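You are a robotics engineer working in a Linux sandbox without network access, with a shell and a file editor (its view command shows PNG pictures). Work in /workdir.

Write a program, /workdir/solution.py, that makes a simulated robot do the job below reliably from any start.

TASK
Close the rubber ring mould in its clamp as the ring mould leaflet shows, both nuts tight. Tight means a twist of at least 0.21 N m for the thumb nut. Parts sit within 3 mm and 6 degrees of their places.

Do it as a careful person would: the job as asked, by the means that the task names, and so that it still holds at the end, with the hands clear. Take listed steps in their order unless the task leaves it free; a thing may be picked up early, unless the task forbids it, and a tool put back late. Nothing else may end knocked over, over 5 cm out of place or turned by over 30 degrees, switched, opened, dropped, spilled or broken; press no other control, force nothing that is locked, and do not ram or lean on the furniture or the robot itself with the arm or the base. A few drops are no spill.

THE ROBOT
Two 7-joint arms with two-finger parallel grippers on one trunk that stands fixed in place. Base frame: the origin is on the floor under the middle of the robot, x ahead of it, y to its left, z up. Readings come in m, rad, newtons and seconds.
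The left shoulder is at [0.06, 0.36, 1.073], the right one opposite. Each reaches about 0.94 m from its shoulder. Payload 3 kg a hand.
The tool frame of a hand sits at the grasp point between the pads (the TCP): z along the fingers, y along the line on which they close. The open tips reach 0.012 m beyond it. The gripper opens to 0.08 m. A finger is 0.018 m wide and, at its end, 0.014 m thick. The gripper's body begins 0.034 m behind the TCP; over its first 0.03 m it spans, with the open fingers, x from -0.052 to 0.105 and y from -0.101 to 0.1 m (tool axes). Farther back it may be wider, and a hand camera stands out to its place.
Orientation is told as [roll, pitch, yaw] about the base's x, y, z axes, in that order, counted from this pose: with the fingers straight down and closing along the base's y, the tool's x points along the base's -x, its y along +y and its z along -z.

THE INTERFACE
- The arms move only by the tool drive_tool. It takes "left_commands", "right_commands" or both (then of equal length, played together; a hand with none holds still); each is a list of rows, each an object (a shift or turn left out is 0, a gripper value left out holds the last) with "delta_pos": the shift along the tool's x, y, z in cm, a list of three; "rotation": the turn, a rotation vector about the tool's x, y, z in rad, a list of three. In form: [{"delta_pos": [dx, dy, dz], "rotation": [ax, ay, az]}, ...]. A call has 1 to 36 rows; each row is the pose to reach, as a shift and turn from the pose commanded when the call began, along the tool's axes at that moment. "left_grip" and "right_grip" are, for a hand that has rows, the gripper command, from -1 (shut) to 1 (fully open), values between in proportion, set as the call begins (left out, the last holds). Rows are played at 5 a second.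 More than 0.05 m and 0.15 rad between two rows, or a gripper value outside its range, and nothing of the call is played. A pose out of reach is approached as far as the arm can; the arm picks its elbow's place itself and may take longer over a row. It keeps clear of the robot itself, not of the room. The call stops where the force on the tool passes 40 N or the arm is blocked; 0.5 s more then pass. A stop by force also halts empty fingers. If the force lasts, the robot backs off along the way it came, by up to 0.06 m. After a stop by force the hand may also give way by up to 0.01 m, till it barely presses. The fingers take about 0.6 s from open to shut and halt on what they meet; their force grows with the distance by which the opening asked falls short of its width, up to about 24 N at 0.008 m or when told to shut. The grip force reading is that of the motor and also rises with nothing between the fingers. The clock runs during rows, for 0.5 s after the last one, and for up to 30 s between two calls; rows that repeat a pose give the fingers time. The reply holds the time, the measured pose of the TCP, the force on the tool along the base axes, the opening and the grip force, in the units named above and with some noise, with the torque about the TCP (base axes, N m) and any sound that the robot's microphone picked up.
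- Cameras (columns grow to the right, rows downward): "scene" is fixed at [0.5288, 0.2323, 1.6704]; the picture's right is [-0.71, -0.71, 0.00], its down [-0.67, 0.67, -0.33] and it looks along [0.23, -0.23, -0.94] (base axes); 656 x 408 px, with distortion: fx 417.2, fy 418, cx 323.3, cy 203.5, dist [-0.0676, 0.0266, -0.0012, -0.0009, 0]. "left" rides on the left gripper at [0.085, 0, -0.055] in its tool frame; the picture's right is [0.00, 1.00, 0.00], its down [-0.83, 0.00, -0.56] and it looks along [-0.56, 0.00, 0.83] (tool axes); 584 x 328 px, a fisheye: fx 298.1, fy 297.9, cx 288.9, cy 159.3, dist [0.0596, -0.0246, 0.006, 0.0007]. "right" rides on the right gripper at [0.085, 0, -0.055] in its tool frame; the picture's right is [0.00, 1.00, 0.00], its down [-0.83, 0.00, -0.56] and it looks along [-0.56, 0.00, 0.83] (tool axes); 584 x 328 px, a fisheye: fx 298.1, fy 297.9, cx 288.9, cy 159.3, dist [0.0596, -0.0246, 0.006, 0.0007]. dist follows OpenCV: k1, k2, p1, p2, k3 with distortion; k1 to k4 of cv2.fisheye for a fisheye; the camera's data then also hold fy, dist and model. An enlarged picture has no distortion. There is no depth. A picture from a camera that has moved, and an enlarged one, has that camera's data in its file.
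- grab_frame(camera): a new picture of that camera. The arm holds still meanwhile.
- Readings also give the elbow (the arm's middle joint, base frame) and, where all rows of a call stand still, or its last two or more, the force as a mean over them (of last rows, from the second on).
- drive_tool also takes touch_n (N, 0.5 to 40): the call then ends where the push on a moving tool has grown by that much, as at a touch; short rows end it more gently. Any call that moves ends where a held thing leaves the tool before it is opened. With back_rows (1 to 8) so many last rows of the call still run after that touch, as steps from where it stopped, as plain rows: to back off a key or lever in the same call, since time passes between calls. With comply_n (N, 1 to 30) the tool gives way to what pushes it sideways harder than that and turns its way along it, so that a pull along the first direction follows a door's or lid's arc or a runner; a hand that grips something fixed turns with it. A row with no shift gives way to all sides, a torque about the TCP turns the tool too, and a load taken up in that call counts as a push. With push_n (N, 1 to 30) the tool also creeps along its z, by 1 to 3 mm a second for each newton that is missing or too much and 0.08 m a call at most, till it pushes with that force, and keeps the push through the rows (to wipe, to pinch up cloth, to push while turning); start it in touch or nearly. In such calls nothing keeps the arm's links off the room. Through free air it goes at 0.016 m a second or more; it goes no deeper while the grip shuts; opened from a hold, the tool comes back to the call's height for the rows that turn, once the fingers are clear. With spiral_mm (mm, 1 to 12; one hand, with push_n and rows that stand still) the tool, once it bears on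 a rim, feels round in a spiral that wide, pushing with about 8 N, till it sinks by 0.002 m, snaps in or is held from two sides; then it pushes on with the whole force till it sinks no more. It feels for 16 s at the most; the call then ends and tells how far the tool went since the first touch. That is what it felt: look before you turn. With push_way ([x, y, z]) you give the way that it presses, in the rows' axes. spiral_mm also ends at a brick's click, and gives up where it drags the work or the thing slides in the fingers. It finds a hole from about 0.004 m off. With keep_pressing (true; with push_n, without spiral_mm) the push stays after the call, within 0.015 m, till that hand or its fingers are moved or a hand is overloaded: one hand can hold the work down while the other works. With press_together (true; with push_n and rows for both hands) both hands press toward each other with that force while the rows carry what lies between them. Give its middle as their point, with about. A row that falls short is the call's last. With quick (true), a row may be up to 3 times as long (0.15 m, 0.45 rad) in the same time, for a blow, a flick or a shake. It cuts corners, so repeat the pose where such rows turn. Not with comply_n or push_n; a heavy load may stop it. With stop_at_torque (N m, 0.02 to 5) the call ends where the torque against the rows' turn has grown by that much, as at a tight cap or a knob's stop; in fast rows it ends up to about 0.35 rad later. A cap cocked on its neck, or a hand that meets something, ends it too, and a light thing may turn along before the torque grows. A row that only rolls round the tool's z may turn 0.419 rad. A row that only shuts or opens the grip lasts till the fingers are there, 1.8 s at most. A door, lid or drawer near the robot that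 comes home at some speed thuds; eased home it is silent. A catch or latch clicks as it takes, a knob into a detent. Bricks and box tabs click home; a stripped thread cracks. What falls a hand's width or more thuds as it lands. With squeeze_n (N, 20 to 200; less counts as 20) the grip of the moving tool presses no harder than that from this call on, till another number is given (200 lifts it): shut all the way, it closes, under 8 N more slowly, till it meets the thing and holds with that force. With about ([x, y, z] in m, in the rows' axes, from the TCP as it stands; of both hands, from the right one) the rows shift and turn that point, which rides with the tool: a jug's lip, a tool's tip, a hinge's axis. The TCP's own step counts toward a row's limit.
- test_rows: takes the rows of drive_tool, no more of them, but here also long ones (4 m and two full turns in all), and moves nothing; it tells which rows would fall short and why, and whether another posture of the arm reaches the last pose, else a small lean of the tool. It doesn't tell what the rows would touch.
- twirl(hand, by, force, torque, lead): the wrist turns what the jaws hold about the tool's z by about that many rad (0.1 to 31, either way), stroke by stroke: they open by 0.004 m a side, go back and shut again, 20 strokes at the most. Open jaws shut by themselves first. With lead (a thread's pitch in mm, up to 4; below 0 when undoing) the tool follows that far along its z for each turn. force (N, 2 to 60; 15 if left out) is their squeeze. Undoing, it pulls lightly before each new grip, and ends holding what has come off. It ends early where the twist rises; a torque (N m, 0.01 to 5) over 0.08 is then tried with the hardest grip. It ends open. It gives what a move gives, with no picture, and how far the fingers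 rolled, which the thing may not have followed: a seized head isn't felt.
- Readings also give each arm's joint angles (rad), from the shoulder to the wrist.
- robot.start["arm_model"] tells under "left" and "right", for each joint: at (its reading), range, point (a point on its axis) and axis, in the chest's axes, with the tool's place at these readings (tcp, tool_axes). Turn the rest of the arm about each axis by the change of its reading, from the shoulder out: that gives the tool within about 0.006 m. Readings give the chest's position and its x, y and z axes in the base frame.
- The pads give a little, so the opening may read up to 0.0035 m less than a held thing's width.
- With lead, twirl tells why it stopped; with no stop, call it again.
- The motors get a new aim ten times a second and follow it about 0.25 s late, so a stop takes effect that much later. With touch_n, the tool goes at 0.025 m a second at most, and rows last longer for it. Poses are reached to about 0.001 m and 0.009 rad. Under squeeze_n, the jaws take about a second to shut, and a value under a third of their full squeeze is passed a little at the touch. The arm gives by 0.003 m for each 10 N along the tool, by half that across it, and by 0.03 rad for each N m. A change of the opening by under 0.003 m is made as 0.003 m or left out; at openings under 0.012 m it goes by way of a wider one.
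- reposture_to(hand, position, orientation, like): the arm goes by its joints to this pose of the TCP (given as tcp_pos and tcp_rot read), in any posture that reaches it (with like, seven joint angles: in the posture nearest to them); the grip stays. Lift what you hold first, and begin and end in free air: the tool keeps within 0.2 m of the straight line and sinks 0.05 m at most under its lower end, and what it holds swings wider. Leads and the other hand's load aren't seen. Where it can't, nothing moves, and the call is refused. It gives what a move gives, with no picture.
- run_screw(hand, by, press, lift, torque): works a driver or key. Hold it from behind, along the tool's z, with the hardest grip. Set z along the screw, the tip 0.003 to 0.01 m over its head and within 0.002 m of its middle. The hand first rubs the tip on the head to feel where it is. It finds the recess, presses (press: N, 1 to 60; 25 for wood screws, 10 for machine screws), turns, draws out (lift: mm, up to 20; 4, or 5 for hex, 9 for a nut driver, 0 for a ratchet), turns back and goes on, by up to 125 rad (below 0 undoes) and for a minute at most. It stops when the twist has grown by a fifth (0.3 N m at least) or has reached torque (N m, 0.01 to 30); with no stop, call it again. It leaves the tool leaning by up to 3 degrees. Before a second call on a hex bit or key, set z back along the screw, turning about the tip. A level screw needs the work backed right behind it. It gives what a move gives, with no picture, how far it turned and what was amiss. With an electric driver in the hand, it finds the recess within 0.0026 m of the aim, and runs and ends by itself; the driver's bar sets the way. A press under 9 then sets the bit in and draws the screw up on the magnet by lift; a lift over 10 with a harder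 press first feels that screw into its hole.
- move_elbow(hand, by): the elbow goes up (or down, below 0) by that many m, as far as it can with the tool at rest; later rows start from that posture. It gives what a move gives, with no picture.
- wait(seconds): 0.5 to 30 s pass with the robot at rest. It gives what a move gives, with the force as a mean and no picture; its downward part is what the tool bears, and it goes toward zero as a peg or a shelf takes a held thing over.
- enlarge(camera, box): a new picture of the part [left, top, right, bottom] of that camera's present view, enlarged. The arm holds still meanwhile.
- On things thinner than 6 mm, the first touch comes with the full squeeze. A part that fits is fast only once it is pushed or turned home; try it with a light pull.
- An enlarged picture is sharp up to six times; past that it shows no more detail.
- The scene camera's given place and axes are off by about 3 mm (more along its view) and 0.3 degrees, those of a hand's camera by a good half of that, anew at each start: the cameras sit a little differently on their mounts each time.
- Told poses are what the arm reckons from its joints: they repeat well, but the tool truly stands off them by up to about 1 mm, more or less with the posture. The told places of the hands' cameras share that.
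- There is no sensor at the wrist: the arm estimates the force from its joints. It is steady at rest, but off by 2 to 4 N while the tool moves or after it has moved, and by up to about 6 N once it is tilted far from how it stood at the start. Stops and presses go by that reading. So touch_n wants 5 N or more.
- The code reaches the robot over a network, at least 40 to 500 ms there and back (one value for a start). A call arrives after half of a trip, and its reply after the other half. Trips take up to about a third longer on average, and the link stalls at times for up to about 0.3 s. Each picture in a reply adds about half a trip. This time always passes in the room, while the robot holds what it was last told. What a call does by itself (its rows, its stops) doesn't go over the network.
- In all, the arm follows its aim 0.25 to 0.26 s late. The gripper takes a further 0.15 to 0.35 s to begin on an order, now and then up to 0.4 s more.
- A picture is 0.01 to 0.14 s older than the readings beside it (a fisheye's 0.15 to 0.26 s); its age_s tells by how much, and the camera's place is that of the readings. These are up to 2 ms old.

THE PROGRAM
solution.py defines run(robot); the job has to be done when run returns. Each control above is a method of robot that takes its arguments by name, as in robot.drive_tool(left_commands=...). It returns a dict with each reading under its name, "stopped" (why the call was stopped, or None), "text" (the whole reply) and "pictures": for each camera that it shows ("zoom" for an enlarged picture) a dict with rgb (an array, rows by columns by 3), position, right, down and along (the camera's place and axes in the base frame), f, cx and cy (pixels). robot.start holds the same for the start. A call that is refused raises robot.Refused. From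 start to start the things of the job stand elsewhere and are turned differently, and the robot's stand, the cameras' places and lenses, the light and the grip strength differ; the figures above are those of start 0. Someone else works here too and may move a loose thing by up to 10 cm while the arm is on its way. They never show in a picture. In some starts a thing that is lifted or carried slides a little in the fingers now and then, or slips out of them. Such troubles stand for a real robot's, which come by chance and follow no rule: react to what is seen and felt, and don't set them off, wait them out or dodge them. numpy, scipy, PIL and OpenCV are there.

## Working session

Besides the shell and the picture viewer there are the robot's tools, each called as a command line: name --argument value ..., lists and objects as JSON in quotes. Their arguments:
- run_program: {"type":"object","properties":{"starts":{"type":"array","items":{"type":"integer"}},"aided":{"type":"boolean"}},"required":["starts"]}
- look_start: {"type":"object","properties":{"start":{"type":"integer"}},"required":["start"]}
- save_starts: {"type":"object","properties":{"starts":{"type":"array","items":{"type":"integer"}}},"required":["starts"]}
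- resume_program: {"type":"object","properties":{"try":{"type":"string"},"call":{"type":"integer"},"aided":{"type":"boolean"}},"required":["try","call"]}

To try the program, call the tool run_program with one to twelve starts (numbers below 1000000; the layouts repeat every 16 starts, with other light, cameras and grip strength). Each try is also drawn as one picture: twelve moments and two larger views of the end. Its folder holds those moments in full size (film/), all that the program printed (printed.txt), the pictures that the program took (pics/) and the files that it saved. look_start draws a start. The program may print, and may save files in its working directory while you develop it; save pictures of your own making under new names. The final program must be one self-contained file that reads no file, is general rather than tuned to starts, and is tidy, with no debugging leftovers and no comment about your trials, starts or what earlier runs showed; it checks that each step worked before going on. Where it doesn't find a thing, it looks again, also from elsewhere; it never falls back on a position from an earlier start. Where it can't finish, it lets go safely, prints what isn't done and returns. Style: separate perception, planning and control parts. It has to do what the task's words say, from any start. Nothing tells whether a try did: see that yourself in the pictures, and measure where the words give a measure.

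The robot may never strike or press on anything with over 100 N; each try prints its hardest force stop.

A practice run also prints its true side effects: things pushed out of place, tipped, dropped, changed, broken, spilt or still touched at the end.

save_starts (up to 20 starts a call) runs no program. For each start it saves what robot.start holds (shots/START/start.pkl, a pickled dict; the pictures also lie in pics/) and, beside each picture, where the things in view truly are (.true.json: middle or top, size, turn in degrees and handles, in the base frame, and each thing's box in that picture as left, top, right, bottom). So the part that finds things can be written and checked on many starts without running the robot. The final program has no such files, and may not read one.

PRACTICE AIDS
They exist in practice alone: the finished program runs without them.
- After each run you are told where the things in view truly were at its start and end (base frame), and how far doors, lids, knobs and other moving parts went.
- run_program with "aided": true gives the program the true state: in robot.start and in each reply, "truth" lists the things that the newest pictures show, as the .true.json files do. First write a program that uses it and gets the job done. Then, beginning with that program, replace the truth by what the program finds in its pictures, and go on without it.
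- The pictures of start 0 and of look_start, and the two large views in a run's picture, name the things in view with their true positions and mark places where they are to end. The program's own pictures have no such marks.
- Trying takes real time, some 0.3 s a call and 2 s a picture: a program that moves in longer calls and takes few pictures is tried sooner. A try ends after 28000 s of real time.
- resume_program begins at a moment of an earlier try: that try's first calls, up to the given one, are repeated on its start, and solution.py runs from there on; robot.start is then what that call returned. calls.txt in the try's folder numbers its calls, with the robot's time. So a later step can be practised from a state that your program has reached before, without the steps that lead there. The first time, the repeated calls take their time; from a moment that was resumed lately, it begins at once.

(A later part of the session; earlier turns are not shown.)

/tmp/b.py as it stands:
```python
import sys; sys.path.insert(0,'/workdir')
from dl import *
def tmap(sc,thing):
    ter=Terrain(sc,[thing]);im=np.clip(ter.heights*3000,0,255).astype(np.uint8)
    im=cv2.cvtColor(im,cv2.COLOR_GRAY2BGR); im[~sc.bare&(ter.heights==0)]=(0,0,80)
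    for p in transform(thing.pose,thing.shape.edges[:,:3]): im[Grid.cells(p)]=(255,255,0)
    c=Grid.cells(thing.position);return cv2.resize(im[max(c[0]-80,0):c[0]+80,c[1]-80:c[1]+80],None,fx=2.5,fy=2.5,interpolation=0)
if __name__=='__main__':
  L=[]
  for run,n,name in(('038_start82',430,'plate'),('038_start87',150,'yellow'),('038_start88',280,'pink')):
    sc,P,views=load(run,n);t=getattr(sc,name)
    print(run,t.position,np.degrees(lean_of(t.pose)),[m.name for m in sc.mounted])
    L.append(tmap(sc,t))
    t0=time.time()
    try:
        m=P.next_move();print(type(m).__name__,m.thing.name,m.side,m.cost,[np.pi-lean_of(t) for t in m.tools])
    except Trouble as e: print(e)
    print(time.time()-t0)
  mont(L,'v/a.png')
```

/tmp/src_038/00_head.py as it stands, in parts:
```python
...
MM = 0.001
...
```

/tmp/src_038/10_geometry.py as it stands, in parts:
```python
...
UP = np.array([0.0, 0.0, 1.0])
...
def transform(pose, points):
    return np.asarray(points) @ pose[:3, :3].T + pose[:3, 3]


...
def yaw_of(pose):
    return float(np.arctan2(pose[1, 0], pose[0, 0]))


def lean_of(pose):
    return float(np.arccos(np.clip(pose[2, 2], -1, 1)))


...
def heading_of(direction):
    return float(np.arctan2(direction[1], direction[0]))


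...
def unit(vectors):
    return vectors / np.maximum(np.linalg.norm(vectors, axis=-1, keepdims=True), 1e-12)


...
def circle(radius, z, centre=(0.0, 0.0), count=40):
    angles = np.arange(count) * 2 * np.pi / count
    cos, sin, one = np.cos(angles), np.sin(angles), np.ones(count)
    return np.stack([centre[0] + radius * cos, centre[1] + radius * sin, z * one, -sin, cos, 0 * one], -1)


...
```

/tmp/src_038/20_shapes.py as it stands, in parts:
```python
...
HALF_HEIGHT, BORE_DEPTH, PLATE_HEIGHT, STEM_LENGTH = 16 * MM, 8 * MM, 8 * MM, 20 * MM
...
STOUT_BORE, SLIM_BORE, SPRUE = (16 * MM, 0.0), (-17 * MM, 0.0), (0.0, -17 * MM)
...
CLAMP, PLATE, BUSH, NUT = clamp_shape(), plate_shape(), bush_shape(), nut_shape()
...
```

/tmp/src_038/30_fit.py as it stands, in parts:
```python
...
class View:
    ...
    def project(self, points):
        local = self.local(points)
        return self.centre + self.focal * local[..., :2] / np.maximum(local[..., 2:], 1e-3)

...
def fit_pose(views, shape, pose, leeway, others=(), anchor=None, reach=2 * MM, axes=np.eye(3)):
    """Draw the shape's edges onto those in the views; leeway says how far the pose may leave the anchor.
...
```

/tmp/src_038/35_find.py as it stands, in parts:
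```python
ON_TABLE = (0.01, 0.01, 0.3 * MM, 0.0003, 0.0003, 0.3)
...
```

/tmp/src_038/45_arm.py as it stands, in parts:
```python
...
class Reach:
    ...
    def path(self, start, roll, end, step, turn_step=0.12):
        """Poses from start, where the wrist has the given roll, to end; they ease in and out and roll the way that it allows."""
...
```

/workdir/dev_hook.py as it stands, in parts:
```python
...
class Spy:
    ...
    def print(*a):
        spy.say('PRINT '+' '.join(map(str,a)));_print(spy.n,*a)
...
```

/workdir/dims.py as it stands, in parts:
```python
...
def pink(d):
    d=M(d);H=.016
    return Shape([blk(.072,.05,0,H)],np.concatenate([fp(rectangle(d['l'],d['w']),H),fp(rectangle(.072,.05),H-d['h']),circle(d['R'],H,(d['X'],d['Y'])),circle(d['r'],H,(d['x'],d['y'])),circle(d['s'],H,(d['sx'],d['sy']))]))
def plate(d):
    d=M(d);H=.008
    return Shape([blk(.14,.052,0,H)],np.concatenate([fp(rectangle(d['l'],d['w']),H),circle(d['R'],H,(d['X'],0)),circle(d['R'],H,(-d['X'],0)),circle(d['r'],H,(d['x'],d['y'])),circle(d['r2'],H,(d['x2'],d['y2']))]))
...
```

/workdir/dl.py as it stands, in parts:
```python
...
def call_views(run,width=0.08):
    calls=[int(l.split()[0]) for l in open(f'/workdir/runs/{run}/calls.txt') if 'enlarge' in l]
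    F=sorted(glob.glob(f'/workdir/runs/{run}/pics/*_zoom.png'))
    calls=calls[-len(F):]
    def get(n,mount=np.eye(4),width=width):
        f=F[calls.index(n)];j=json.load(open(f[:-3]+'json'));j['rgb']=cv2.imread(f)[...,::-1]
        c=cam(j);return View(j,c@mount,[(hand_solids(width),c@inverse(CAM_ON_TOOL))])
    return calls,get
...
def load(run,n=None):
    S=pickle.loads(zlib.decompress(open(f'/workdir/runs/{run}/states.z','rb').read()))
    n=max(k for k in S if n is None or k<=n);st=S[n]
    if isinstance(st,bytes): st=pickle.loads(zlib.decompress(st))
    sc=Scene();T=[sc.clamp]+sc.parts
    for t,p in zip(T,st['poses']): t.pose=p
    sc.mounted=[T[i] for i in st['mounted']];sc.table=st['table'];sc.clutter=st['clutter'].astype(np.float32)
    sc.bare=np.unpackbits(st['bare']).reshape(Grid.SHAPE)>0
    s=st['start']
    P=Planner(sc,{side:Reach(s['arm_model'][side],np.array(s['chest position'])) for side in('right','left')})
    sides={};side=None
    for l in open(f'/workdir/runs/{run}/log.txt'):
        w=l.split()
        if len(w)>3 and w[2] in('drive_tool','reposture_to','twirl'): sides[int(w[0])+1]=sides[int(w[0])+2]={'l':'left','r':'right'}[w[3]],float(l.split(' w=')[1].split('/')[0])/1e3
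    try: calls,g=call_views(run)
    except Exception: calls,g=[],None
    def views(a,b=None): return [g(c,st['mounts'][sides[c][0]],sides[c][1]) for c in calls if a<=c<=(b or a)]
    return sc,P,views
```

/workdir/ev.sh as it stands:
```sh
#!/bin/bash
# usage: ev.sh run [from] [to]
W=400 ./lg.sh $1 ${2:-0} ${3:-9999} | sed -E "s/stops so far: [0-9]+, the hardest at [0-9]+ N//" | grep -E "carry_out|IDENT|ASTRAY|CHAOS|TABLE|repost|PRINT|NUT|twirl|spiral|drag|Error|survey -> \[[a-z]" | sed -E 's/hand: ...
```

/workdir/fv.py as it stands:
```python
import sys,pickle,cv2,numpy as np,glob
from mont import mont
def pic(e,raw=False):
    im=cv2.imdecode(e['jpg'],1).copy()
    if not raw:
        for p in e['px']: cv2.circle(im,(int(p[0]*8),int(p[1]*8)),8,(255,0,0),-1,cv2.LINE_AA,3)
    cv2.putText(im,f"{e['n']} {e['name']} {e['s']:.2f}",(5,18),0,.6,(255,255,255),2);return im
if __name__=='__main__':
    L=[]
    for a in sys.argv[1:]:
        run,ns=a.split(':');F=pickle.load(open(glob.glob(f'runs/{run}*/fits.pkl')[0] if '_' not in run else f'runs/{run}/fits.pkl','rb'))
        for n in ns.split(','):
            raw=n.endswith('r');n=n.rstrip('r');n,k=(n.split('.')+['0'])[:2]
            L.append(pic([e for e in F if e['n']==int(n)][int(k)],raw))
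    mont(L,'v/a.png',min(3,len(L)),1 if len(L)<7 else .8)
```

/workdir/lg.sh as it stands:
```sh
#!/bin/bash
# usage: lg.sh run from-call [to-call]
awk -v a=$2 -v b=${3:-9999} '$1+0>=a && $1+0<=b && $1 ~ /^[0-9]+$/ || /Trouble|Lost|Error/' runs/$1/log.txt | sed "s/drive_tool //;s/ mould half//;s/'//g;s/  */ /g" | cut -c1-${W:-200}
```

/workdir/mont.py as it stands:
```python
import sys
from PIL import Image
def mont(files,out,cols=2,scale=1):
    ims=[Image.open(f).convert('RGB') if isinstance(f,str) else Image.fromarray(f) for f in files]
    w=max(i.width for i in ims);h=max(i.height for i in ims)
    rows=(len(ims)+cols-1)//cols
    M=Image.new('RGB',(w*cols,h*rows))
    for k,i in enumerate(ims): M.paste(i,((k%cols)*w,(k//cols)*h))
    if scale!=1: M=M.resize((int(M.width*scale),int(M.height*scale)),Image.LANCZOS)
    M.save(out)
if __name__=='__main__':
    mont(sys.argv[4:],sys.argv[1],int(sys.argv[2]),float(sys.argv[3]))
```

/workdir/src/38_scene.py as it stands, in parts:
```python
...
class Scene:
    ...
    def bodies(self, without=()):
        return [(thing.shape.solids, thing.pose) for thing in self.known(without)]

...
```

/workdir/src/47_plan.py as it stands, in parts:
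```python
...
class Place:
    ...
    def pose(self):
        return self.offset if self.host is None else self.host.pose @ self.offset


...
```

```bash
cd /workdir && grep -H "passed its limit" runs/0[23]*/log.txt | grep -v start91 | sed 's/runs.//; s/.log.txt//; s/j3=.*ez=[0-9.]*//; s/the force on the tool passed its limit//; s/(the readings.*//' | tr -s ' ' | cut -c1-190; ./ev.sh 039_start91 669 816 | grep -v "^7[3-9].*MEAS" | cut -c1-170; sed -n 1,40p dev_hook.py
```

```text
022_start40: 74 139 drive_tool l n=3 {'touch_n': 7.0} p=[565.2 9.1 777.4] F=[-1.1 -0.8 0.5] Mz=-0.16 w=47.4 | stops so far: 1, the hardest at 40 N stopped in row 3 (left hand): at 40 N 
022_start44:209 344 drive_tool r n=5 {'push_n': 12.0} p=[693. -77. 797.5] F=[-0.9 0.8 2.5] Mz=-0.01 w=51.6 | stops so far: 1, the hardest at 40 N stopped in row 5 (right hand): at 40 N 
025_start52:320 1163 drive_tool l n=5 {'push_n': 14.0, 'spiral_mm': 3} p=[732. 134.7 819.9] F=[-2.9 1.9 6.2] Mz=0.16 w=14.7 | the left tool went since the first touch: [0.0015, 0.0024, 0.000
025_start52:331 1191 drive_tool l n=3 {} p=[734.9 132.3 820. ] F=[-0.5 1.6 0.3] Mz=0.21 w=14.7 | stopped in row 3 (left hand): at 40 N 
025_start54:217 593 drive_tool r n=5 {'push_n': 12.0} p=[743.8 -43.5 796.1] F=[ 1.6 3.4 -2.2] Mz=0.01 w=51.9 | stopped in row 5 (right hand): at 40 N 
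025_start55:172 367 drive_tool l n=5 {'push_n': 12.0} p=[688.2 28.9 809. ] F=[-0.2 0.1 -0.3] Mz=-0.02 w=35.7 | stopped in row 2 (left hand): at 276 N 
025_start58:280 1161 drive_tool l n=5 {'push_n': 14.0, 'spiral_mm': 3} p=[618.5 107.1 819.9] F=[ 0.2 -3. -0.4] Mz=0.02 w=15.0 | the left tool went since the first touch: [-0.0015, 0.0029, -0
025_start58:433 1545 drive_tool l n=5 {'push_n': 12.0} p=[613.6 111.9 820.3] F=[ 1.9 -1.6 0.7] Mz=0.06 w=15.0 | stopped in row 3 (left hand): at 40 N 
025_start58:435 1556 drive_tool l n=5 {'push_n': 14.0, 'spiral_mm': 3} p=[610.8 109.1 820.4] F=[ 2. -3.6 1.3] Mz=0.16 w=15.0 | the left tool went since the first touch: [-0.0029, -0.0029, 0.
025_start58:442 1574 drive_tool l n=5 {'push_n': 14.0, 'spiral_mm': 3} p=[612. 109.9 820.2] F=[-0.3 -1.5 3.5] Mz=0.10 w=15.0 | the left tool went since the first touch: [0.0012, -0.0017, 0.0
025_start59:129 261 drive_tool r n=17 {'push_n': 24.0} p=[683.3 -19.1 783.9] F=[-1.8 -0.5 2.8] Mz=0.05 w=48.1 | stopped in row 5 (right hand): at 54 N 
031_start66:131 275 drive_tool r n=17 {'push_n': 22.0} p=[579.2 34.9 782.2] F=[-0.2 1.1 -0.2] Mz=0.10 w=49.9 | stopped in row 4 (right hand): at 40 N 
031_start72: 13 46 drive_tool l n=16 {'touch_n': 7.0} p=[499.6 60. 752.8] F=[0.2 0.3 0.6] Mz=0.06 w=20.1 | stopped in row 11 (left hand): at 40 N 
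031_start75:142 299 drive_tool r n=17 {'push_n': 22.0} p=[683.8 -15.9 782.7] F=[0.1 1.3 0.7] Mz=0.06 w=50.0 | stopped in row 7 (right hand): at 40 N 
031_start78:113 248 drive_tool r n=17 {'push_n': 22.0} p=[630.8 -83.8 781.3] F=[0.3 1.3 1.4] Mz=-0.01 w=49.8 | stopped in row 3 (right hand): at 40 N 
036_start85:113 236 drive_tool l n=5 {'push_n': 12.0} p=[675.9 -32.6 786.9] F=[-1.4 0.1 -0.1] Mz=0.05 w=18.6/30 | stopped in row 3 (left hand): at 40 N 
039_start92:473 1077 drive_tool r n=36 {} p=[628.4 -67.9 767.9] F=[-1.2 -1.9 1.5] Mz=0.04 w=0.5/0 | stopped in row 26 (right hand): at 40 N 
039_start92:603 1385 drive_tool r n=1 {'right_grip': 0.5} p=[690.5 -83.8 802.6] F=[-1.3 -2.9 4.4] Mz=0.05 w=52.3/0 | stopped in row 1 (right hand): at 230 N 
669 1914 PRINT Set back: the part slipped out of the fingers.
679 1935 survey -> [sprue bush]
693 1969 survey -> [sprue bush]
697 1985 IDENT sprue bush True [(sprue bush, array([571.9, 16.7, 773.9]), 180, err=[-0.1 0.7 -0.1] 0.0)]
707 2006 ASTRAY sprue bush v5 spot=[571.9 16.7] True mid=[571.4 16.6 756.9] lean=180 roll=-0 err=[-0.6 0.6 -0.1] 0.0 [([0.572, 0.016, 0.757], 180)]
707 2006 carry_out sprue bush left cost=1.7 host=None tilt=[0.51, 0.87]
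721 2042 IDENT sprue bush True [(sprue bush, array([495.3, 38.7, 747.9]), 90, err=[-1. 1.3 -0.1] 0.0)]
721 2042 carry_out sprue bush left cost=1.6 host=None tilt=[0.51, 1.06]
735 2073 IDENT sprue bush True [(sprue bush, array([502.8, 43. , 739.8]), 0, err=[-0.2 1. -0.2] 0.0)]
735 2073 carry_out sprue bush left cost=0.0 host=pink tilt=[0.0, 0.0]
750 2110 l n=5 {push_n: 14.0, spiral_mm: 3} p=[666.7 -16.1 814.2] | the left tool went since the first touch: [-0.0007, 0.0002, -0.0018]
760 2122 l n=5 {push_n: 14.0, spiral_mm: 3} p=[663.1 -15.1 813.3] | the left tool went since the first touch: [-0.002, -0.0005, -0.008] stopped in row
770 2149 l n=5 {push_n: 14.0, spiral_mm: 3} p=[666.7 -14.5 812.7] | the left tool went since the first touch: [0.003, 0.0016, 0.0006]
780 2165 l n=5 {push_n: 14.0, spiral_mm: 3} p=[668.2 -14. 812.9] | the left tool went since the first touch: [0.0036, -0.001, 0.0006] stopped in row 5
790 2191 l n=5 {push_n: 14.0, spiral_mm: 3} p=[665.8 -16.4 812.7] | the left tool went since the first touch: [0.0, -0.0018, 0.0004]
800 2217 l n=5 {push_n: 14.0, spiral_mm: 3} p=[664.7 -16.8 813. ] | the left tool went since the first touch: [-0.0011, -0.0026, 0.0005]
810 2240 l n=5 {push_n: 14.0, spiral_mm: 3} p=[668.6 -14.1 812.9] | the left tool went since the first touch: [0.0047, 0.0007, 0.0003] stopped in row 
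815 2244 PRINT Set back: the sprue bush does not go home.


# ---------------- dev ----------------
import zlib, pickle, traceback, time, json
np.set_printoptions(precision=1, suppress=True, linewidth=200)
TN={'yellow mould half':'yellow mould half','pink mould half':'pink mould half','pressure plate':'pressure plate','clamp':'mould clamp','slim core':'slim brass core','stout core':'stout brass core','sprue bush':'brass sprue bush','thumb nut':'thumb nut'}
class Spy:
    def __init__(s,robot):
        s.r=robot;s.start=robot.start;s.Refused=robot.Refused;s.n=0;s.truth=robot.start.get('truth');s.t=0;s.log=open('log.txt','w')
    def __getattr__(s,name):
        f=getattr(s.r,name)
        def call(**k):
            r=f(**k);s.n+=1
            if r.get('truth'): s.truth=r['truth']
            s.t=r.get('time',s.t)
            if name!='enlarge':
                side=k.get('hand') or ('left' if 'left_commands' in k else 'right')
                opt={a:(round(b,2) if isinstance(b,float) else b) for a,b in k.items() if 'commands' not in a and a!='push_way'}
                g=lambda n:np.array(r.get(f'{side}_{n}',0))
                tail=' '.join(l for l in r['text'].split('\n') if not l.startswith(('left_','right_','chest','time','stops so far')) and 'joints allow' not in l)[:400].replace('the force on the tool changed by as much as was asked','TOUCH').split('; the commanded pose now')[0]
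                s.say(f"  {name} {side[0]} n={len(k.get(side+'_commands',[]))} {opt} p={g('tcp_pos')*1e3} F={g('contact_force')} Mz={g('moment')[2] if g('moment').size>1 else 0:.2f} w={g('gripper_width')*1e3:.1f}/{g('grip_force'):.0f} j3={g('joint angles')[2]:.2f} j7={g('joint angles')[6]:.2f} ez={g('elbow')[2]:.2f} | {tail}")
            return r
        return call
    def say(s,x): s.log.write(f'{s.n:3d} {s.t:5.0f} {x}\n');s.log.flush()
def terr(spy,shape,pose):
    c=[t for t in (spy.truth or []) if t['name']==TN[shape.name]]
    if not c: return ''
    mid=transform(pose,UP*(0.036 if shape.name=='clamp' else shape.height/2))
    t=min(c,key=lambda t:np.linalg.norm(np.array(t['centre'])-mid))
    return f"err={(mid-t['centre'])*1e3} {np.degrees(wrapped(yaw_of(pose)-np.radians(t['yaw']),2*np.pi if shape.name=='clamp' else shape.period)) if shape.period else 0:.1f}"
VIEWS=[];LAST=[None,None]
def install(spy):
    global fit_pose
    _fit=fit_pose
    def fit(views,shape,pose,leeway,others=(),*a,**k):
        p,s=_fit(views,shape,pose,leeway,others,*a,**k)
        if not QUIET: 
            spy.say(f"    fit {shape.name} v{len(views)} sup={s:.2f} d={pose_difference(p,pose)[:3]*1e3} r={np.degrees(pose_difference(p,pose)[3:])} {terr(spy,shape,p)}")
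            v=views[-1]
            if LAST[0]!=spy.n: LAST[:]=spy.n,cv2.imencode('.jpg',v.rgb,[1,88])[1]
```

```bash
cd /workdir && W=190 ./lg.sh 039_start91 735 762 | awk '/ fit /{k=$1 $4; if(c[k]++>0) next} {print}' | cut -c1-175; python fv.py 039_start91:745 039_start91:749 039_start91:761
```

```text
735 2073 IDENT sprue bush True [(sprue bush, array([502.8, 43. , 739.8]), 0, err=[-0.2 1. -0.2] 0.0)]
735 2073 carry_out sprue bush left cost=0.0 host=pink tilt=[0.0, 0.0]
736 2075 l n=4 {left_grip: -0.4} p=[502.7 43. 817.3] F=[ 1.5 0. -0.6] Mz=-0.33 w=23.6/0 j3=-0.42 j7=-0.43 ez=1.32 | 
737 2075 fit sprue bush v1 sup=0.95 d=[ 0.8 -1. -0.1] r=[-0. -0. -0.] err=[ 0.6 -0. -0.3] 0.0
738 2076 l n=4 {} p=[503.8 41.7 790.8] F=[ 1.1 -0.3 1.2] Mz=-0.23 w=23.6/0 j3=-0.37 j7=-0.45 ez=1.30 | 
739 2078 l n=7 {touch_n: 7.0} p=[504.2 42.2 773. ] F=[1.2 0. 0.6] Mz=-0.26 w=23.6/0 j3=-0.34 j7=-0.47 ez=1.30 | 
740 2080 l n=1 {left_grip: -1.0} p=[504.1 42.1 773. ] F=[ 1.2 -0.1 0.6] Mz=-0.26 w=14.9/42 j3=-0.34 j7=-0.47 ez=1.30 | 
740 2080 line_up 
741 2081 l n=4 {} p=[504.1 42.2 787.5] F=[ 2. 0.6 -1. ] Mz=-0.31 w=14.9/42 j3=-0.36 j7=-0.46 ez=1.30 | 
742 2085 l n=16 {} p=[703.3 31.9 856.3] F=[ 1.3 0. -1.1] Mz=-0.31 w=14.9/42 j3=-0.43 j7=-0.42 ez=1.23 | 
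743 2085 fit clamp v1 sup=0.87 d=[-0.1 -0.3 -0.1] r=[-0. -0. -0.] err=[ 0.2 0.3 -0.3] -0.3
743 2085 fit pressure plate v1 sup=0.89 d=[ 0.1 -0. -0. ] r=[-0. 0. -0.] err=[-0.3 0.6 -0.3] -0.4
744 2088 l n=8 {} p=[666. -15.2 840.5] F=[ 1.2 -0.5 0.4] Mz=-0.23 w=14.9/42 j3=-0.41 j7=-0.34 ez=1.23 | 
745 2088 fit sprue bush v1 sup=0.86 d=[-1.1 0.3 0.4] r=[-0.5 0.4 -0. ] err=[-0.1 0.4 -0.4] 0.0
745 2088 fit clamp v1 sup=0.84 d=[ 0.3 -0. -0. ] r=[ 0. -0. 0.1] err=[ 0.4 0.3 -0.2] -0.3
745 2088 fit pressure plate v1 sup=0.89 d=[0. 0.3 0. ] r=[-0. 0. -0.] err=[ 0. 0.8 -0.3] -0.3
745 2088 MEAS slid=[-1.1 0.3 0.4] off=[-0.9 -0. 35.4] r=[-0.8 0.2 -0.1]
745 2088 push_home 
746 2089 l n=3 {} p=[666.8 -15.9 829.9] F=[ 0. -1. 0.5] Mz=-0.25 w=14.9/42 j3=-0.40 j7=-0.34 ez=1.22 | 
747 2091 l n=10 {touch_n: 7.0} p=[666.9 -15.3 816.6] F=[ 0.1 -0.6 -0.4] Mz=-0.13 w=14.9/42 j3=-0.40 j7=-0.33 ez=1.22 | stopped in row 7 (left hand): TOUCH
748 2093 l n=5 {push_n: 12.0} p=[667.2 -16.4 815.8] F=[-2.7 0.5 11. ] Mz=-0.21 w=14.9/42 j3=-0.40 j7=-0.33 ez=1.22 | 
749 2093 fit sprue bush v1 sup=0.98 d=[-1. 1. 0.5] r=[1.5 1.6 0. ] err=[-0.3 1. 0.4] 0.0
749 2093 fit clamp v1 sup=0.82 d=[-0.8 0.3 0.1] r=[-0. 0. 0.] err=[-0.3 0.6 -0.2] -0.3
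749 2093 MEAS slid=[-1. 1. 0.5] off=[ 0.4 0. 11.1] r=[1.7 1.1 0.4]
750 2110 l n=5 {push_n: 14.0, spiral_mm: 3} p=[666.7 -16.1 814.2] F=[ 2. -3. 5.9] Mz=-0.29 w=14.6/42 j3=-0.36 j7=-0.33 ez=1.22 | the left tool went since the first touch: [-0.
751 2110 fit sprue bush v1 sup=0.93 d=[-2.2 1.9 2.4] r=[3.8 4.3 0. ] err=[ 0.2 1.1 -0. ] 0.0
751 2110 fit clamp v1 sup=0.72 d=[-0.8 0.5 0.1] r=[-0. 0. -0.] err=[-1.1 1.1 -0.1] -0.3
751 2110 MEAS slid=[-2.2 1.9 2.4] off=[-1.5 1.7 11.8] r=[ 5.4 5.5 -0.4]
752 2111 l n=5 {push_n: 22.0} p=[668.4 -17.6 812.4] F=[ 0.8 -1.2 21.3] Mz=-0.20 w=14.6/42 j3=-0.37 j7=-0.30 ez=1.21 | 
753 2111 fit sprue bush v1 sup=0.97 d=[-1.7 1.8 1. ] r=[2.9 3.6 0.1] err=[-0.7 0.5 -0. ] 0.0
753 2111 fit clamp v1 sup=0.74 d=[-0.7 0.7 -0.1] r=[ 0. -0. 0.1] err=[-1.8 1.8 -0.2] -0.2
753 2111 MEAS slid=[-1.7 1.8 1. ] off=[-0.8 1.2 11.1] r=[8.2 9.1 0.7]
754 2113 l n=4 {} p=[666.4 -15.6 817.6] F=[ 2.7 -3.6 -2.4] Mz=-0.28 w=14.6/42 j3=-0.37 j7=-0.30 ez=1.22 | 
755 2114 l n=3 {} p=[668.4 -16.5 830.7] F=[ 0.9 0.5 -1.8] Mz=-0.18 w=14.6/42 j3=-0.37 j7=-0.30 ez=1.22 | 
756 2116 l n=4 {} p=[665.6 -14.1 828. ] F=[ 2.1 -1.2 -0.9] Mz=-0.15 w=14.6/42 j3=-0.31 j7=-0.41 ez=1.25 | 
757 2117 l n=10 {touch_n: 7.0} p=[665.4 -14.7 821.7] F=[ 1.5 -0.2 -0.2] Mz=-0.27 w=14.6/42 j3=-0.29 j7=-0.43 ez=1.24 | stopped in row 5 (left hand): TOUCH
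758 2119 l n=5 {push_n: 12.0} p=[665.2 -14.6 821.2] F=[-1.4 1.2 11.4] Mz=-0.32 w=14.6/42 j3=-0.29 j7=-0.43 ez=1.24 | 
759 2119 fit sprue bush v1 sup=0.98 d=[ 1.7 -1.6 0.4] r=[-3.3 -4. -0. ] err=[-0.2 0.9 0.4] 0.0
759 2119 fit clamp v1 sup=0.73 d=[ 0.4 -0.5 -0.1] r=[-0. 0. -0.1] err=[-1.4 1.3 -0.3] -0.3
759 2119 MEAS slid=[ 1.7 -1.6 0.4] off=[ 2.2 -1.3 19.3] r=[-3.7 -4.5 -0.3]
760 2122 l n=5 {push_n: 14.0, spiral_mm: 3} p=[663.1 -15.1 813.3] F=[2.1 0.8 0.2] Mz=-0.45 w=14.6/42 j3=-0.28 j7=-0.43 ez=1.24 | the left tool went since the first touch: [-0.
761 2122 fit sprue bush v1 sup=0.95 d=[-1. 0.7 0.4] r=[1.6 1.8 0. ] err=[-0.8 0.7 -0. ] 0.0
761 2122 fit clamp v1 sup=0.79 d=[-0.1 -0.4 0.1] r=[-0. -0. -0.] err=[-1.5 0.9 -0.2] -0.4
761 2122 MEAS slid=[-1. 0.7 0.4] off=[-0.7 -0.7 11.7] r=[-2. -2.8 -0.1]
762 2124 l n=5 {push_n: 22.0} p=[664.6 -16.2 811.9] F=[-3.8 2.6 20.4] Mz=-0.40 w=14.6/42 j3=-0.27 j7=-0.43 ez=1.24 | 
```

View /workdir/v/a.png

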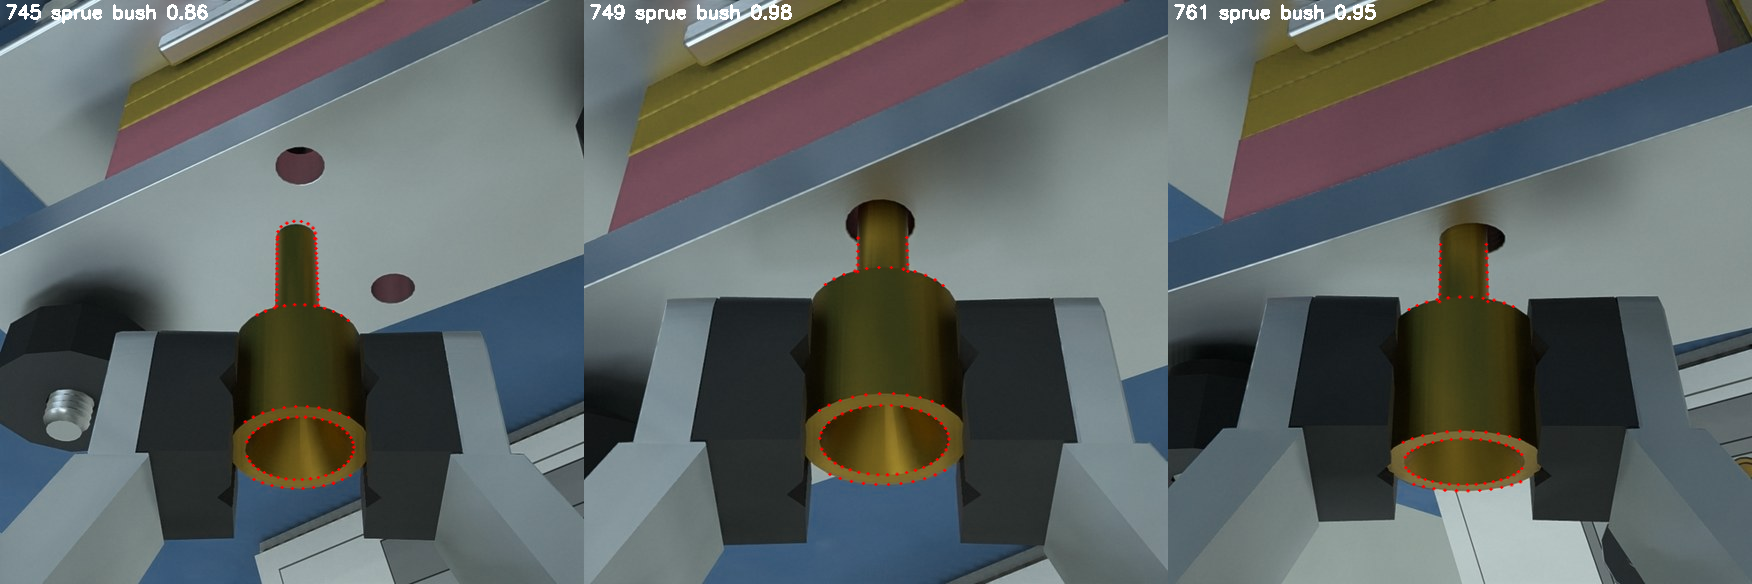

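```bash
cd /workdir && python - <<'E'
import glob,re,numpy as np
for f in sorted(glob.glob('runs/03[16789]*/log.txt')):
    on=False;o=[]
    for l in open(f):
        if 'carry_out' in l: on='sprue' in l and 'host=pink' in l; o+=['|']*on
        if on and 'MEAS' in l:
            v=np.array(re.search(r'off=\[(.*?)\]',l)[1].split(),float)
            if v[2]<30:o.append(v[2])
    if '039_start91' in f:
        z=np.array([x for x in o if x!='|']);print(f,np.histogram(z,np.arange(6,22))[0])
    else: print(f[5:16],*o[:16])
E
grep -n "INPLACE pink\|INPLACE press" runs/039_start91/log.txt | cut -c1-150; grep "fit pink" runs/039_start91/log.txt | tail -3 | cut -c1-150; cat bushlog.py | head -5
```

```text
031_start66 | 7.7
031_start67 | 10.5 -0.4
031_start68 | 10.1 4.4
031_start71 | 12.3 0.6
031_start72
031_start73 | | 8.6
031_start74 | 5.9
031_start75 | | 7.7
031_start76 | 7.6
031_start77 |
031_start78 | -0.0
031_start80 | 5.0
036_start81 | 8.1 |
036_start82 | 5.8
036_start83 | 6.3
036_start84 | 7.5
036_start85
036_start86 | 0.9
036_start87
036_start88 | 6.5
037_start81
038_start82
038_start83
038_start87
038_start88
039_start82 | | 6.6
039_start87
039_start88 | | 6.7
039_start90
runs/039_start91/log.txt [  0   0   0   3  34 183 252  30   7   2   0   0   0  12  66]
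039_start92 | | 11.1 5.6
370:302   676     INPLACE pink mould half False mounted=False [(-1.0, 0, 0.34), (1.8, 0, 0.22), (-0.6, 6, 0.43)]
476:388   896     INPLACE pink mould half False mounted=False [(-0.9, 0, 0.35), (0.5, 0, 0.2), (-0.7, 2, 0.36)]
539:431   996     INPLACE pink mould half True mounted=True [(0.1, 0, 0.91), (0.1, 0, 0.91), (17.0, 0, 0.14)]
581:454  1046     INPLACE pressure plate False mounted=False [(-0.7, 0, 0.12), (4.4, 0, 0.11), (-1.1, 4, 0.26)]
659:513  1175     INPLACE pressure plate False mounted=False [(-0.8, 0, 0.11), (4.3, 0, 0.12), (4.3, 0, 0.27)]
741:554  1261     INPLACE pressure plate True mounted=True [(0.1, 0, 0.93), (0.1, 0, 0.93), (25.6, 0, 0.17)]
498  1143     fit pink mould half v1 sup=0.92 d=[ 0.  0. -0.] r=[ 0.  -0.  -0.1] err=[-0.7  0.  -0.1] -0.2
513  1175     fit pink mould half v1 sup=0.89 d=[ 0. -0. -0.] r=[ 0.  -0.   0.1] err=[-0.9  0.5  0.3] -0.2
543  1247     fit pink mould half v1 sup=0.91 d=[ 0.  -0.1  0. ] r=[-0. -0. -0.] err=[-0.4 -0.3  0.4] -0.2
import re,sys,glob
name=sys.argv[1]
for r in sys.argv[2:]:
  for d in sorted(glob.glob(f'runs/{r}*')):
    on=False;out=[]
```

```bash
cd /workdir && cat > /tmp/h.py <<'E'
import sys; sys.path.insert(0,'/workdir')
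from dl import *
import re
run='039_start91'
sc,P,views=load(run,740)
N=[int(l.split()[0]) for l in open(f'runs/{run}/log.txt') if 'MEAS' in l and int(l.split()[0])>740 and float(re.search(r'off=\[(.*?)\]',l)[1].split()[2])>30]
L=[];seen=[]
for n in N:
    v=views(n)[0];h=transform(sc.pink.pose,(*SPRUE,HALF_HEIGHT));d=unit(v.eye-h)
    if any(d@e>.97 for e in seen): continue
    seen.append(d)
    pl,s=fit_pose([v],PLATE,sc.plate.pose,ON_TABLE,sc.bodies([sc.plate]),reach=5*MM)
    c=transform(pl,(*SPRUE,0));p=v.project(c[None])[0];r=int(np.linalg.norm(v.project((c+UP*.008)[None])[0]-p)*1.2+25)
    k=300/(2*r);M=np.array([[k,0,150-k*p[0]],[0,k,120-k*p[1]]]);im=cv2.warpAffine(v.rgb,M,(300,300),flags=cv2.INTER_CUBIC)
    for rad,z,col in((3.18,0,(0,255,0)),(3.8,.008,(255,0,0))):
        for q in v.project(transform(pl,circle(rad*MM,z,SPRUE)[:,:3])): cv2.circle(im,tuple(np.rint(M@[*q,1]).astype(int).tolist()),1,col,-1)
    cv2.putText(im,f"{n} {np.degrees(heading_of(d)-yaw_of(pl)):.0f} {s:.2f}",(2,14),0,.5,(255,255,0),1);L.append(im)
print(len(N),len(L));cv2.imwrite('v/a.png',np.hstack(L[:5])[...,::-1])
E
python /tmp/h.py
```

```text
29 13
```

View /workdir/v/a.png

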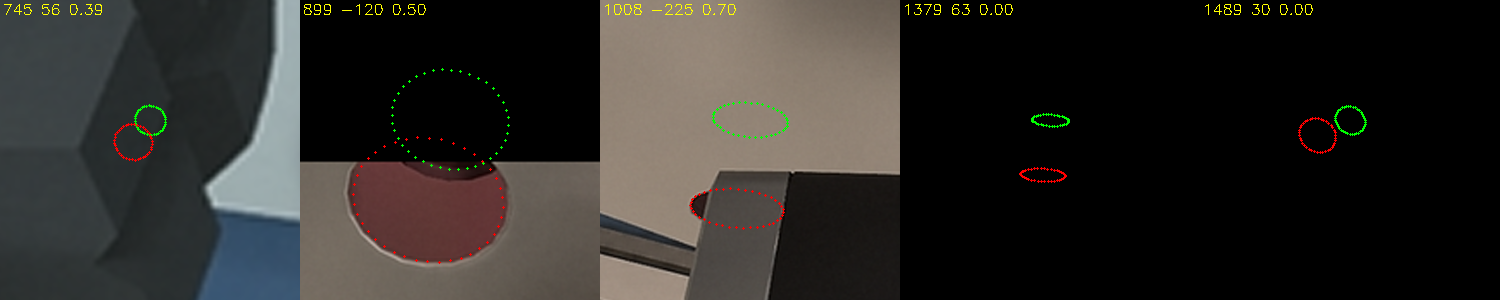

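```bash
cd /workdir && sed -i "s|F=sorted(glob.glob(f'/workdir/runs/{run}/pics/\*_zoom.png'))|F=sorted(glob.glob(f'/workdir/runs/{run}/pics/*_zoom.png'),key=lambda f:int(f.split('/')[-1].split('_')[0]))|" dl.py && python /tmp/h.py
```

```text
29 9
```

View /workdir/v/a.png

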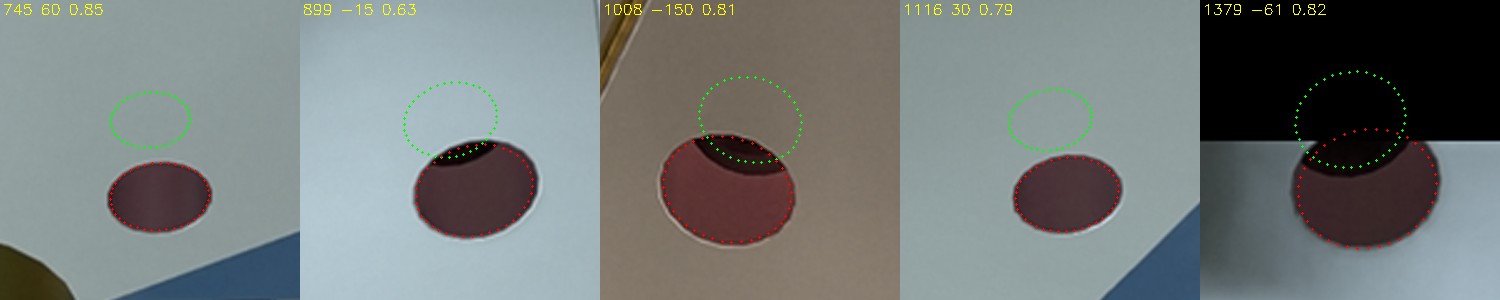

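```bash
cd /workdir && ./ev.sh 039_start91 270 432 | cut -c1-200; python - <<'E'
import glob,json
F=sorted(glob.glob('/workdir/runs/039_start91/pics/*true.json'));print(len(F),F[:2])
E
ls runs/039_start91 runs/039_start91/film | head -30
```

```text
274 605 CHAOS drop pink at [591.7 -15. 845.5] rel=[ 11. -90. 105.5]
275 606 PRINT Set back: the part slipped out of the fingers.
285 626 survey -> [pink, thumb nut]
300 663 survey -> [pink, thumb nut]
304 682 reposture_to l {position: [0.3801, 0.4999, 1.073], orientation: [0.0, 0.0, 0.0], like: [-0.41, -0.5, 0.0, 2.5, 0.0, 1.1, -0.41]} p=[ 380.4 499
314 701 ASTRAY pink v5 spot=[636. -26.] True mid=[636.1 -26.2 762.8] lean=141 roll=-39 err=[ 0.1 -0.2 -0.2] 0.1 [([0.636, -0.026, 0.763], 141)]
325 733 ASTRAY thumb nut v5 spot=[602. -50.] False [([0.509, -0.196, 0.747], 0), ([0.598, -0.049, 0.754], 90)]
334 761 ASTRAY thumb nut v4 spot=[682.2 -17.6] True mid=[602.9 -50.8 752.1] lean=29 roll=-14 err=[ 4.9 -1.8 -1.9] -0.1 [([0.509, -0.196, 0.747], 0), (
334 761 carry_out pink right cost=3.3 host=None tilt=[0.0, 0.0]
357 808 ASTRAY pink v5 spot=[ 575.2 -145.5] True mid=[ 586.8 -145.1 747.9] lean=180 roll=-0 err=[-0.2 -0.1 -0.1] 0.5 [([0.587, -0.145, 0.748], 180)]
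357 808 carry_out thumb nut right cost=4.1 host=None tilt=[0.36, 0.35]
359 823 PRINT Set back: the thumb nut is not where it was.
363 831 reposture_to r {position: [0.3801, -0.5001, 1.073], orientation: [0.0, 0.0, 0.0], like: [-0.41, -0.5, 0.0, 2.5, 0.0, 1.1, -0.41]} p=[ 380.1 -5
372 847 survey -> [thumb nut]
386 883 survey -> [thumb nut]
390 902 reposture_to l {position: [0.3801, 0.4999, 1.073], orientation: [0.0, 0.0, 0.0], like: [-0.41, -0.5, 0.0, 2.5, 0.0, 1.1, -0.41]} p=[ 380.3 499
400 921 ASTRAY thumb nut v5 spot=[605.6 -44.8] False [([0.509, -0.196, 0.747], 0), ([0.598, -0.049, 0.754], 90)]
409 948 ASTRAY thumb nut v4 spot=[682.3 -17.7] False [([0.509, -0.196, 0.747], 0), ([0.598, -0.049, 0.754], 90)]
409 948 carry_out pink left cost=0.0 host=yellow mould half tilt=[0.0, 0.0]
411 965 reposture_to r {position: [0.3801, -0.5001, 1.073], orientation: [0.0, 0.0, 0.0], like: [-0.41, -0.5, 0.0, 2.5, 0.0, 1.1, -0.41]} p=[ 380.4 -4
431 996 carry_out pressure plate right cost=0.0 host=clamp tilt=[0.0, 0.0]
0 []
runs/039_start91:
calls.txt
film
film.png
fits.pkl
log.txt
pics
printed.txt
solution.py
states.z

runs/039_start91/film:
00_0s.png
01_130s.png
02_576s.png
03_1108s.png
04_1776s.png
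05_2710s.png
06_4118s.png
07_5073s.png
08_6233s.png
09_7657s.png
10_10432s.png
11_11758s.png
```

```bash
cd /workdir && sed -n 1,112p src/35_find.py
```

```text
ON_TABLE = (0.01, 0.01, 0.3 * MM, 0.0003, 0.0003, 0.3)
ANY_HEIGHT = (0.01, 0.01, 0.01, 0.002, 0.002, 0.3)
IN_STACK = (1 * MM, 1 * MM, 0.1 * MM, 0.0003, 0.0003, 0.02)
ON_STUD = (0.1 * MM, 0.1 * MM, 3 * MM, 0.0003, 0.0003, 0.3)
IN_SEAT = (0.3 * MM, 0.3 * MM, 2 * MM, 0.0003, 0.0003, 0.02)
COCKED = (3 * MM, 3 * MM, 3 * MM, 0.1, 0.1, 0.1)
ASTRAY = (0.01, 0.01, 0.01, 0.3, 0.3, 0.3)
IN_FINGERS = (1 * MM, 0.3 * MM, 2 * MM, 0.002, 0.03, 0.003)
FAIR_SUPPORT, CLEAR_SUPPORT, PLAIN_SUPPORT, FULL_SUPPORT = 0.42, 0.52, 0.6, 0.78


def levelled(pose):
    return flat_pose(*pose[:3, 3], yaw_of(pose))


def fit_resting(views, shape, pose, leeway, others, reach=4 * MM):
    """A fit of a part that is not held; a round one has no turn about its axis to be found."""
    spins = shape.is_round and abs(pose[2, 2]) > 0.5
    return fit_pose(views, shape, pose, leeway[:5] + (1e-3,) if spins else leeway, others, reach=reach)


def likeliest(fits):
    """The best of some fits; the first is the one expected, and gives way only to a clearly better one."""
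    expected, *others = fits
    return max([(expected, expected[1] + 0.08)] + [(fit, fit[1]) for fit in others], key=lambda entry: entry[1])[0]


def level_or_cocked(view, shape, fit, others):
    """The fit, unless it is poor and the part is plainly seen to lie cocked there, with one side up on something."""
    if fit[1] > FULL_SUPPORT:
        return fit
    cocked = fit_resting([view], shape, fit[0], COCKED, others)
    return likeliest([fit, cocked]) if cocked[1] > FULL_SUPPORT else fit


def hull_slice(views, masks, z):
    """The cells at height z that the views, bar one in five, show inside their masks; NaN where none looks."""
    layers = np.sort([view.from_above(mask, z) for view, mask in zip(views, masks)], 0)
    return np.take_along_axis(layers, np.isfinite(layers).sum(0, keepdims=True) // 5, 0)[0]


def table_height(views):
    """Roughly the height at which the views agree best on where the table's top shows."""
    def discord(z):
        layers = [view.from_above(view.colours["table"], z) for view in views]
        shared = np.isfinite(layers).sum(0) > 1
        most, least = np.fmax.reduce(layers)[shared], np.fmin.reduce(layers)[shared]
        return (most - least).sum() / max(most.sum(), 1.0) if most.sum() > 2000 else 1.0

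    rough = min(np.arange(0.56, 0.92, 0.02), key=discord)
    return min(rough + np.arange(-16, 17, 4) * MM, key=discord) - 4 * MM


def table_top(bare):
    """The map's cells that lie on the table: the smallest rectangle round all that is seen bare."""
    top = np.zeros(Grid.SHAPE, np.uint8)
    cells = np.argwhere(ndimage.binary_opening(bare, iterations=8))[:, ::-1].astype(np.int32)
    if len(cells):
        cv2.fillConvexPoly(top, cv2.boxPoints(cv2.minAreaRect(cells)).round().astype(np.int32), 1)
    return top > 0


def wide_parts(mask):
    """The parts of a map's mask that are wider than any part of the mould."""
    return Grid.depth_inside(Grid.depth_inside(mask) <= 0.06) < 0.06


def peaks_of(scores, least, spacing):
    """The cells at which a map's scores peak, the highest first and one to a ridge."""
    ridges, count = ndimage.label((scores > least) & (scores > ndimage.maximum_filter(scores, int(spacing / Grid.CELL)) - 1e-4), np.ones((3, 3)))
    return sorted(ndimage.maximum_position(scores, ridges, range(1, count + 1)), key=lambda cell: -scores[cell])


def outline_template(shape, yaw):
    """Weights that add up the cells inside the outline and take off those in a band around it."""
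    corners = shape.outline @ rotation(UP * yaw)[:2, :2].T
    half = int(np.abs(corners).max() / Grid.CELL) + 4
    inside = np.zeros((8 * (2 * half + 1),) * 2, np.uint8)
    cv2.fillConvexPoly(inside, np.rint(8 * (corners[:, ::-1] / Grid.CELL + half) + 3.5).astype(np.int32), 1)
    band = (cv2.distanceTransform(1 - inside, cv2.DIST_L2, 3) < 20) & (inside == 0)
    inside, band = (cv2.resize(part.astype(np.float32), None, fx=1 / 8, fy=1 / 8, interpolation=cv2.INTER_AREA)
                    for part in (inside, band))
    return inside / inside.sum() - band / band.sum()


def outline_matches(views, shape, table, allowed, colours):
    """Poses at which the shape's outline stands out in its colours, the best first, with their scores."""
    shoulder = max(shape.waist, shape.height - 6 * MM)
    evidence = hull_slice(views, [np.any([view.colours[name] for name in colours], 0) for view in views], table + shoulder)
    if shape.waist < shape.height:
        evidence = np.fmin(evidence, hull_slice(views, [~view.colours["table"] for view in views], table + shape.waist))
    evidence = np.nan_to_num(evidence, nan=0.4)
    yaws = np.arange(0, np.pi, np.radians(5)) if shape.period >= np.pi else [0.0]
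    best, best_yaw = np.zeros(Grid.SHAPE, np.float32), np.zeros(Grid.SHAPE, np.float32)
    for yaw in yaws:
        scores = cv2.filter2D(evidence, -1, outline_template(shape, yaw)) * allowed
        best_yaw[scores > best] = yaw
        best = np.maximum(best, scores)
    return [(flat_pose(*Grid.place(cell), table, best_yaw[cell]), float(best[cell])) for cell in peaks_of(best, 0.42, shape.width)[:8]]


def look_alike_turns(shape):
    """Turns that leave the outline as it is, or nearly, but not the part."""
    return {2 * np.pi: (0.0, np.pi), np.pi / 6: (0.0, np.pi / 12)}.get(shape.period, (0.0,))


def fit_any_way_round(view, shape, pose, others):
    fits = [fit_resting([view], shape, pose @ flat_pose(yaw=turn), ON_TABLE, others) for turn in look_alike_turns(shape)]
    return max(fits, key=lambda fit: fit[1])


def fit_held(view, shape, pose, axes, others):
```

```bash
cd /workdir && ./ev.sh 039_start92 474 545 | grep -v reposture | cut -c1-200; cat > /tmp/b2.py <<'E'
import sys; sys.path.insert(0,'/tmp')
from b import *
L=[]
for run,n,name in(('039_start87',423,'plate'),('039_start90',547,'plate'),('039_start92',468,'plate')):
    sc,P,views=load(run,n);t=getattr(sc,name)
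    print(run,t.position,np.degrees(lean_of(t.pose)),t.pose[2,:3]);L.append(tmap(sc,t))
mont(L,'v/a.png',3)
E
python /tmp/b2.py
```

```text
485 1100 survey -> [sprue bush]
499 1134 survey -> [pressure plate, sprue bush]
504 1153 IDENT sprue bush True [(sprue bush, array([556.9, -63.8, 747.9]), 90, err=[-1.1 -0.3 -0.1] 0.0)]
514 1172 ASTRAY pressure plate v5 spot=[ 624. -106.] True mid=[ 626.9 -104.7 750. ] lean=14 roll=-14 err=[-0.1 0.3 0. ] 0.4 [([0.627, -0.105, 0.75], 1
514 1172 drag 
533 1224 ASTRAY pressure plate v5 spot=[620.1 85.1] True mid=[611.3 83.8 744. ] lean=0 roll=0 err=[ 0.3 -0.2 -0. ] -0.1 [([0.611, 0.084, 0.744], 0)]
533 1224 carry_out pressure plate left cost=0.3 host=clamp tilt=[0.0, 0.0]
542 1245 CHAOS drop pressure plate at [595.1 -82.3 860.3] rel=[ 0.4 -99. 120.6]
543 1246 PRINT Set back: the part slipped out of the fingers.
039_start87 [0.66 0.1  0.75] 25.565780107518954 [ 0.   -0.43  0.9 ]
039_start90 [0.54 0.1  0.75] 17.512152867819175 [-0.    0.3   0.95]
039_start92 [ 0.63 -0.11  0.75] 14.668443607014334 [ 0.01 -0.25  0.97]
```

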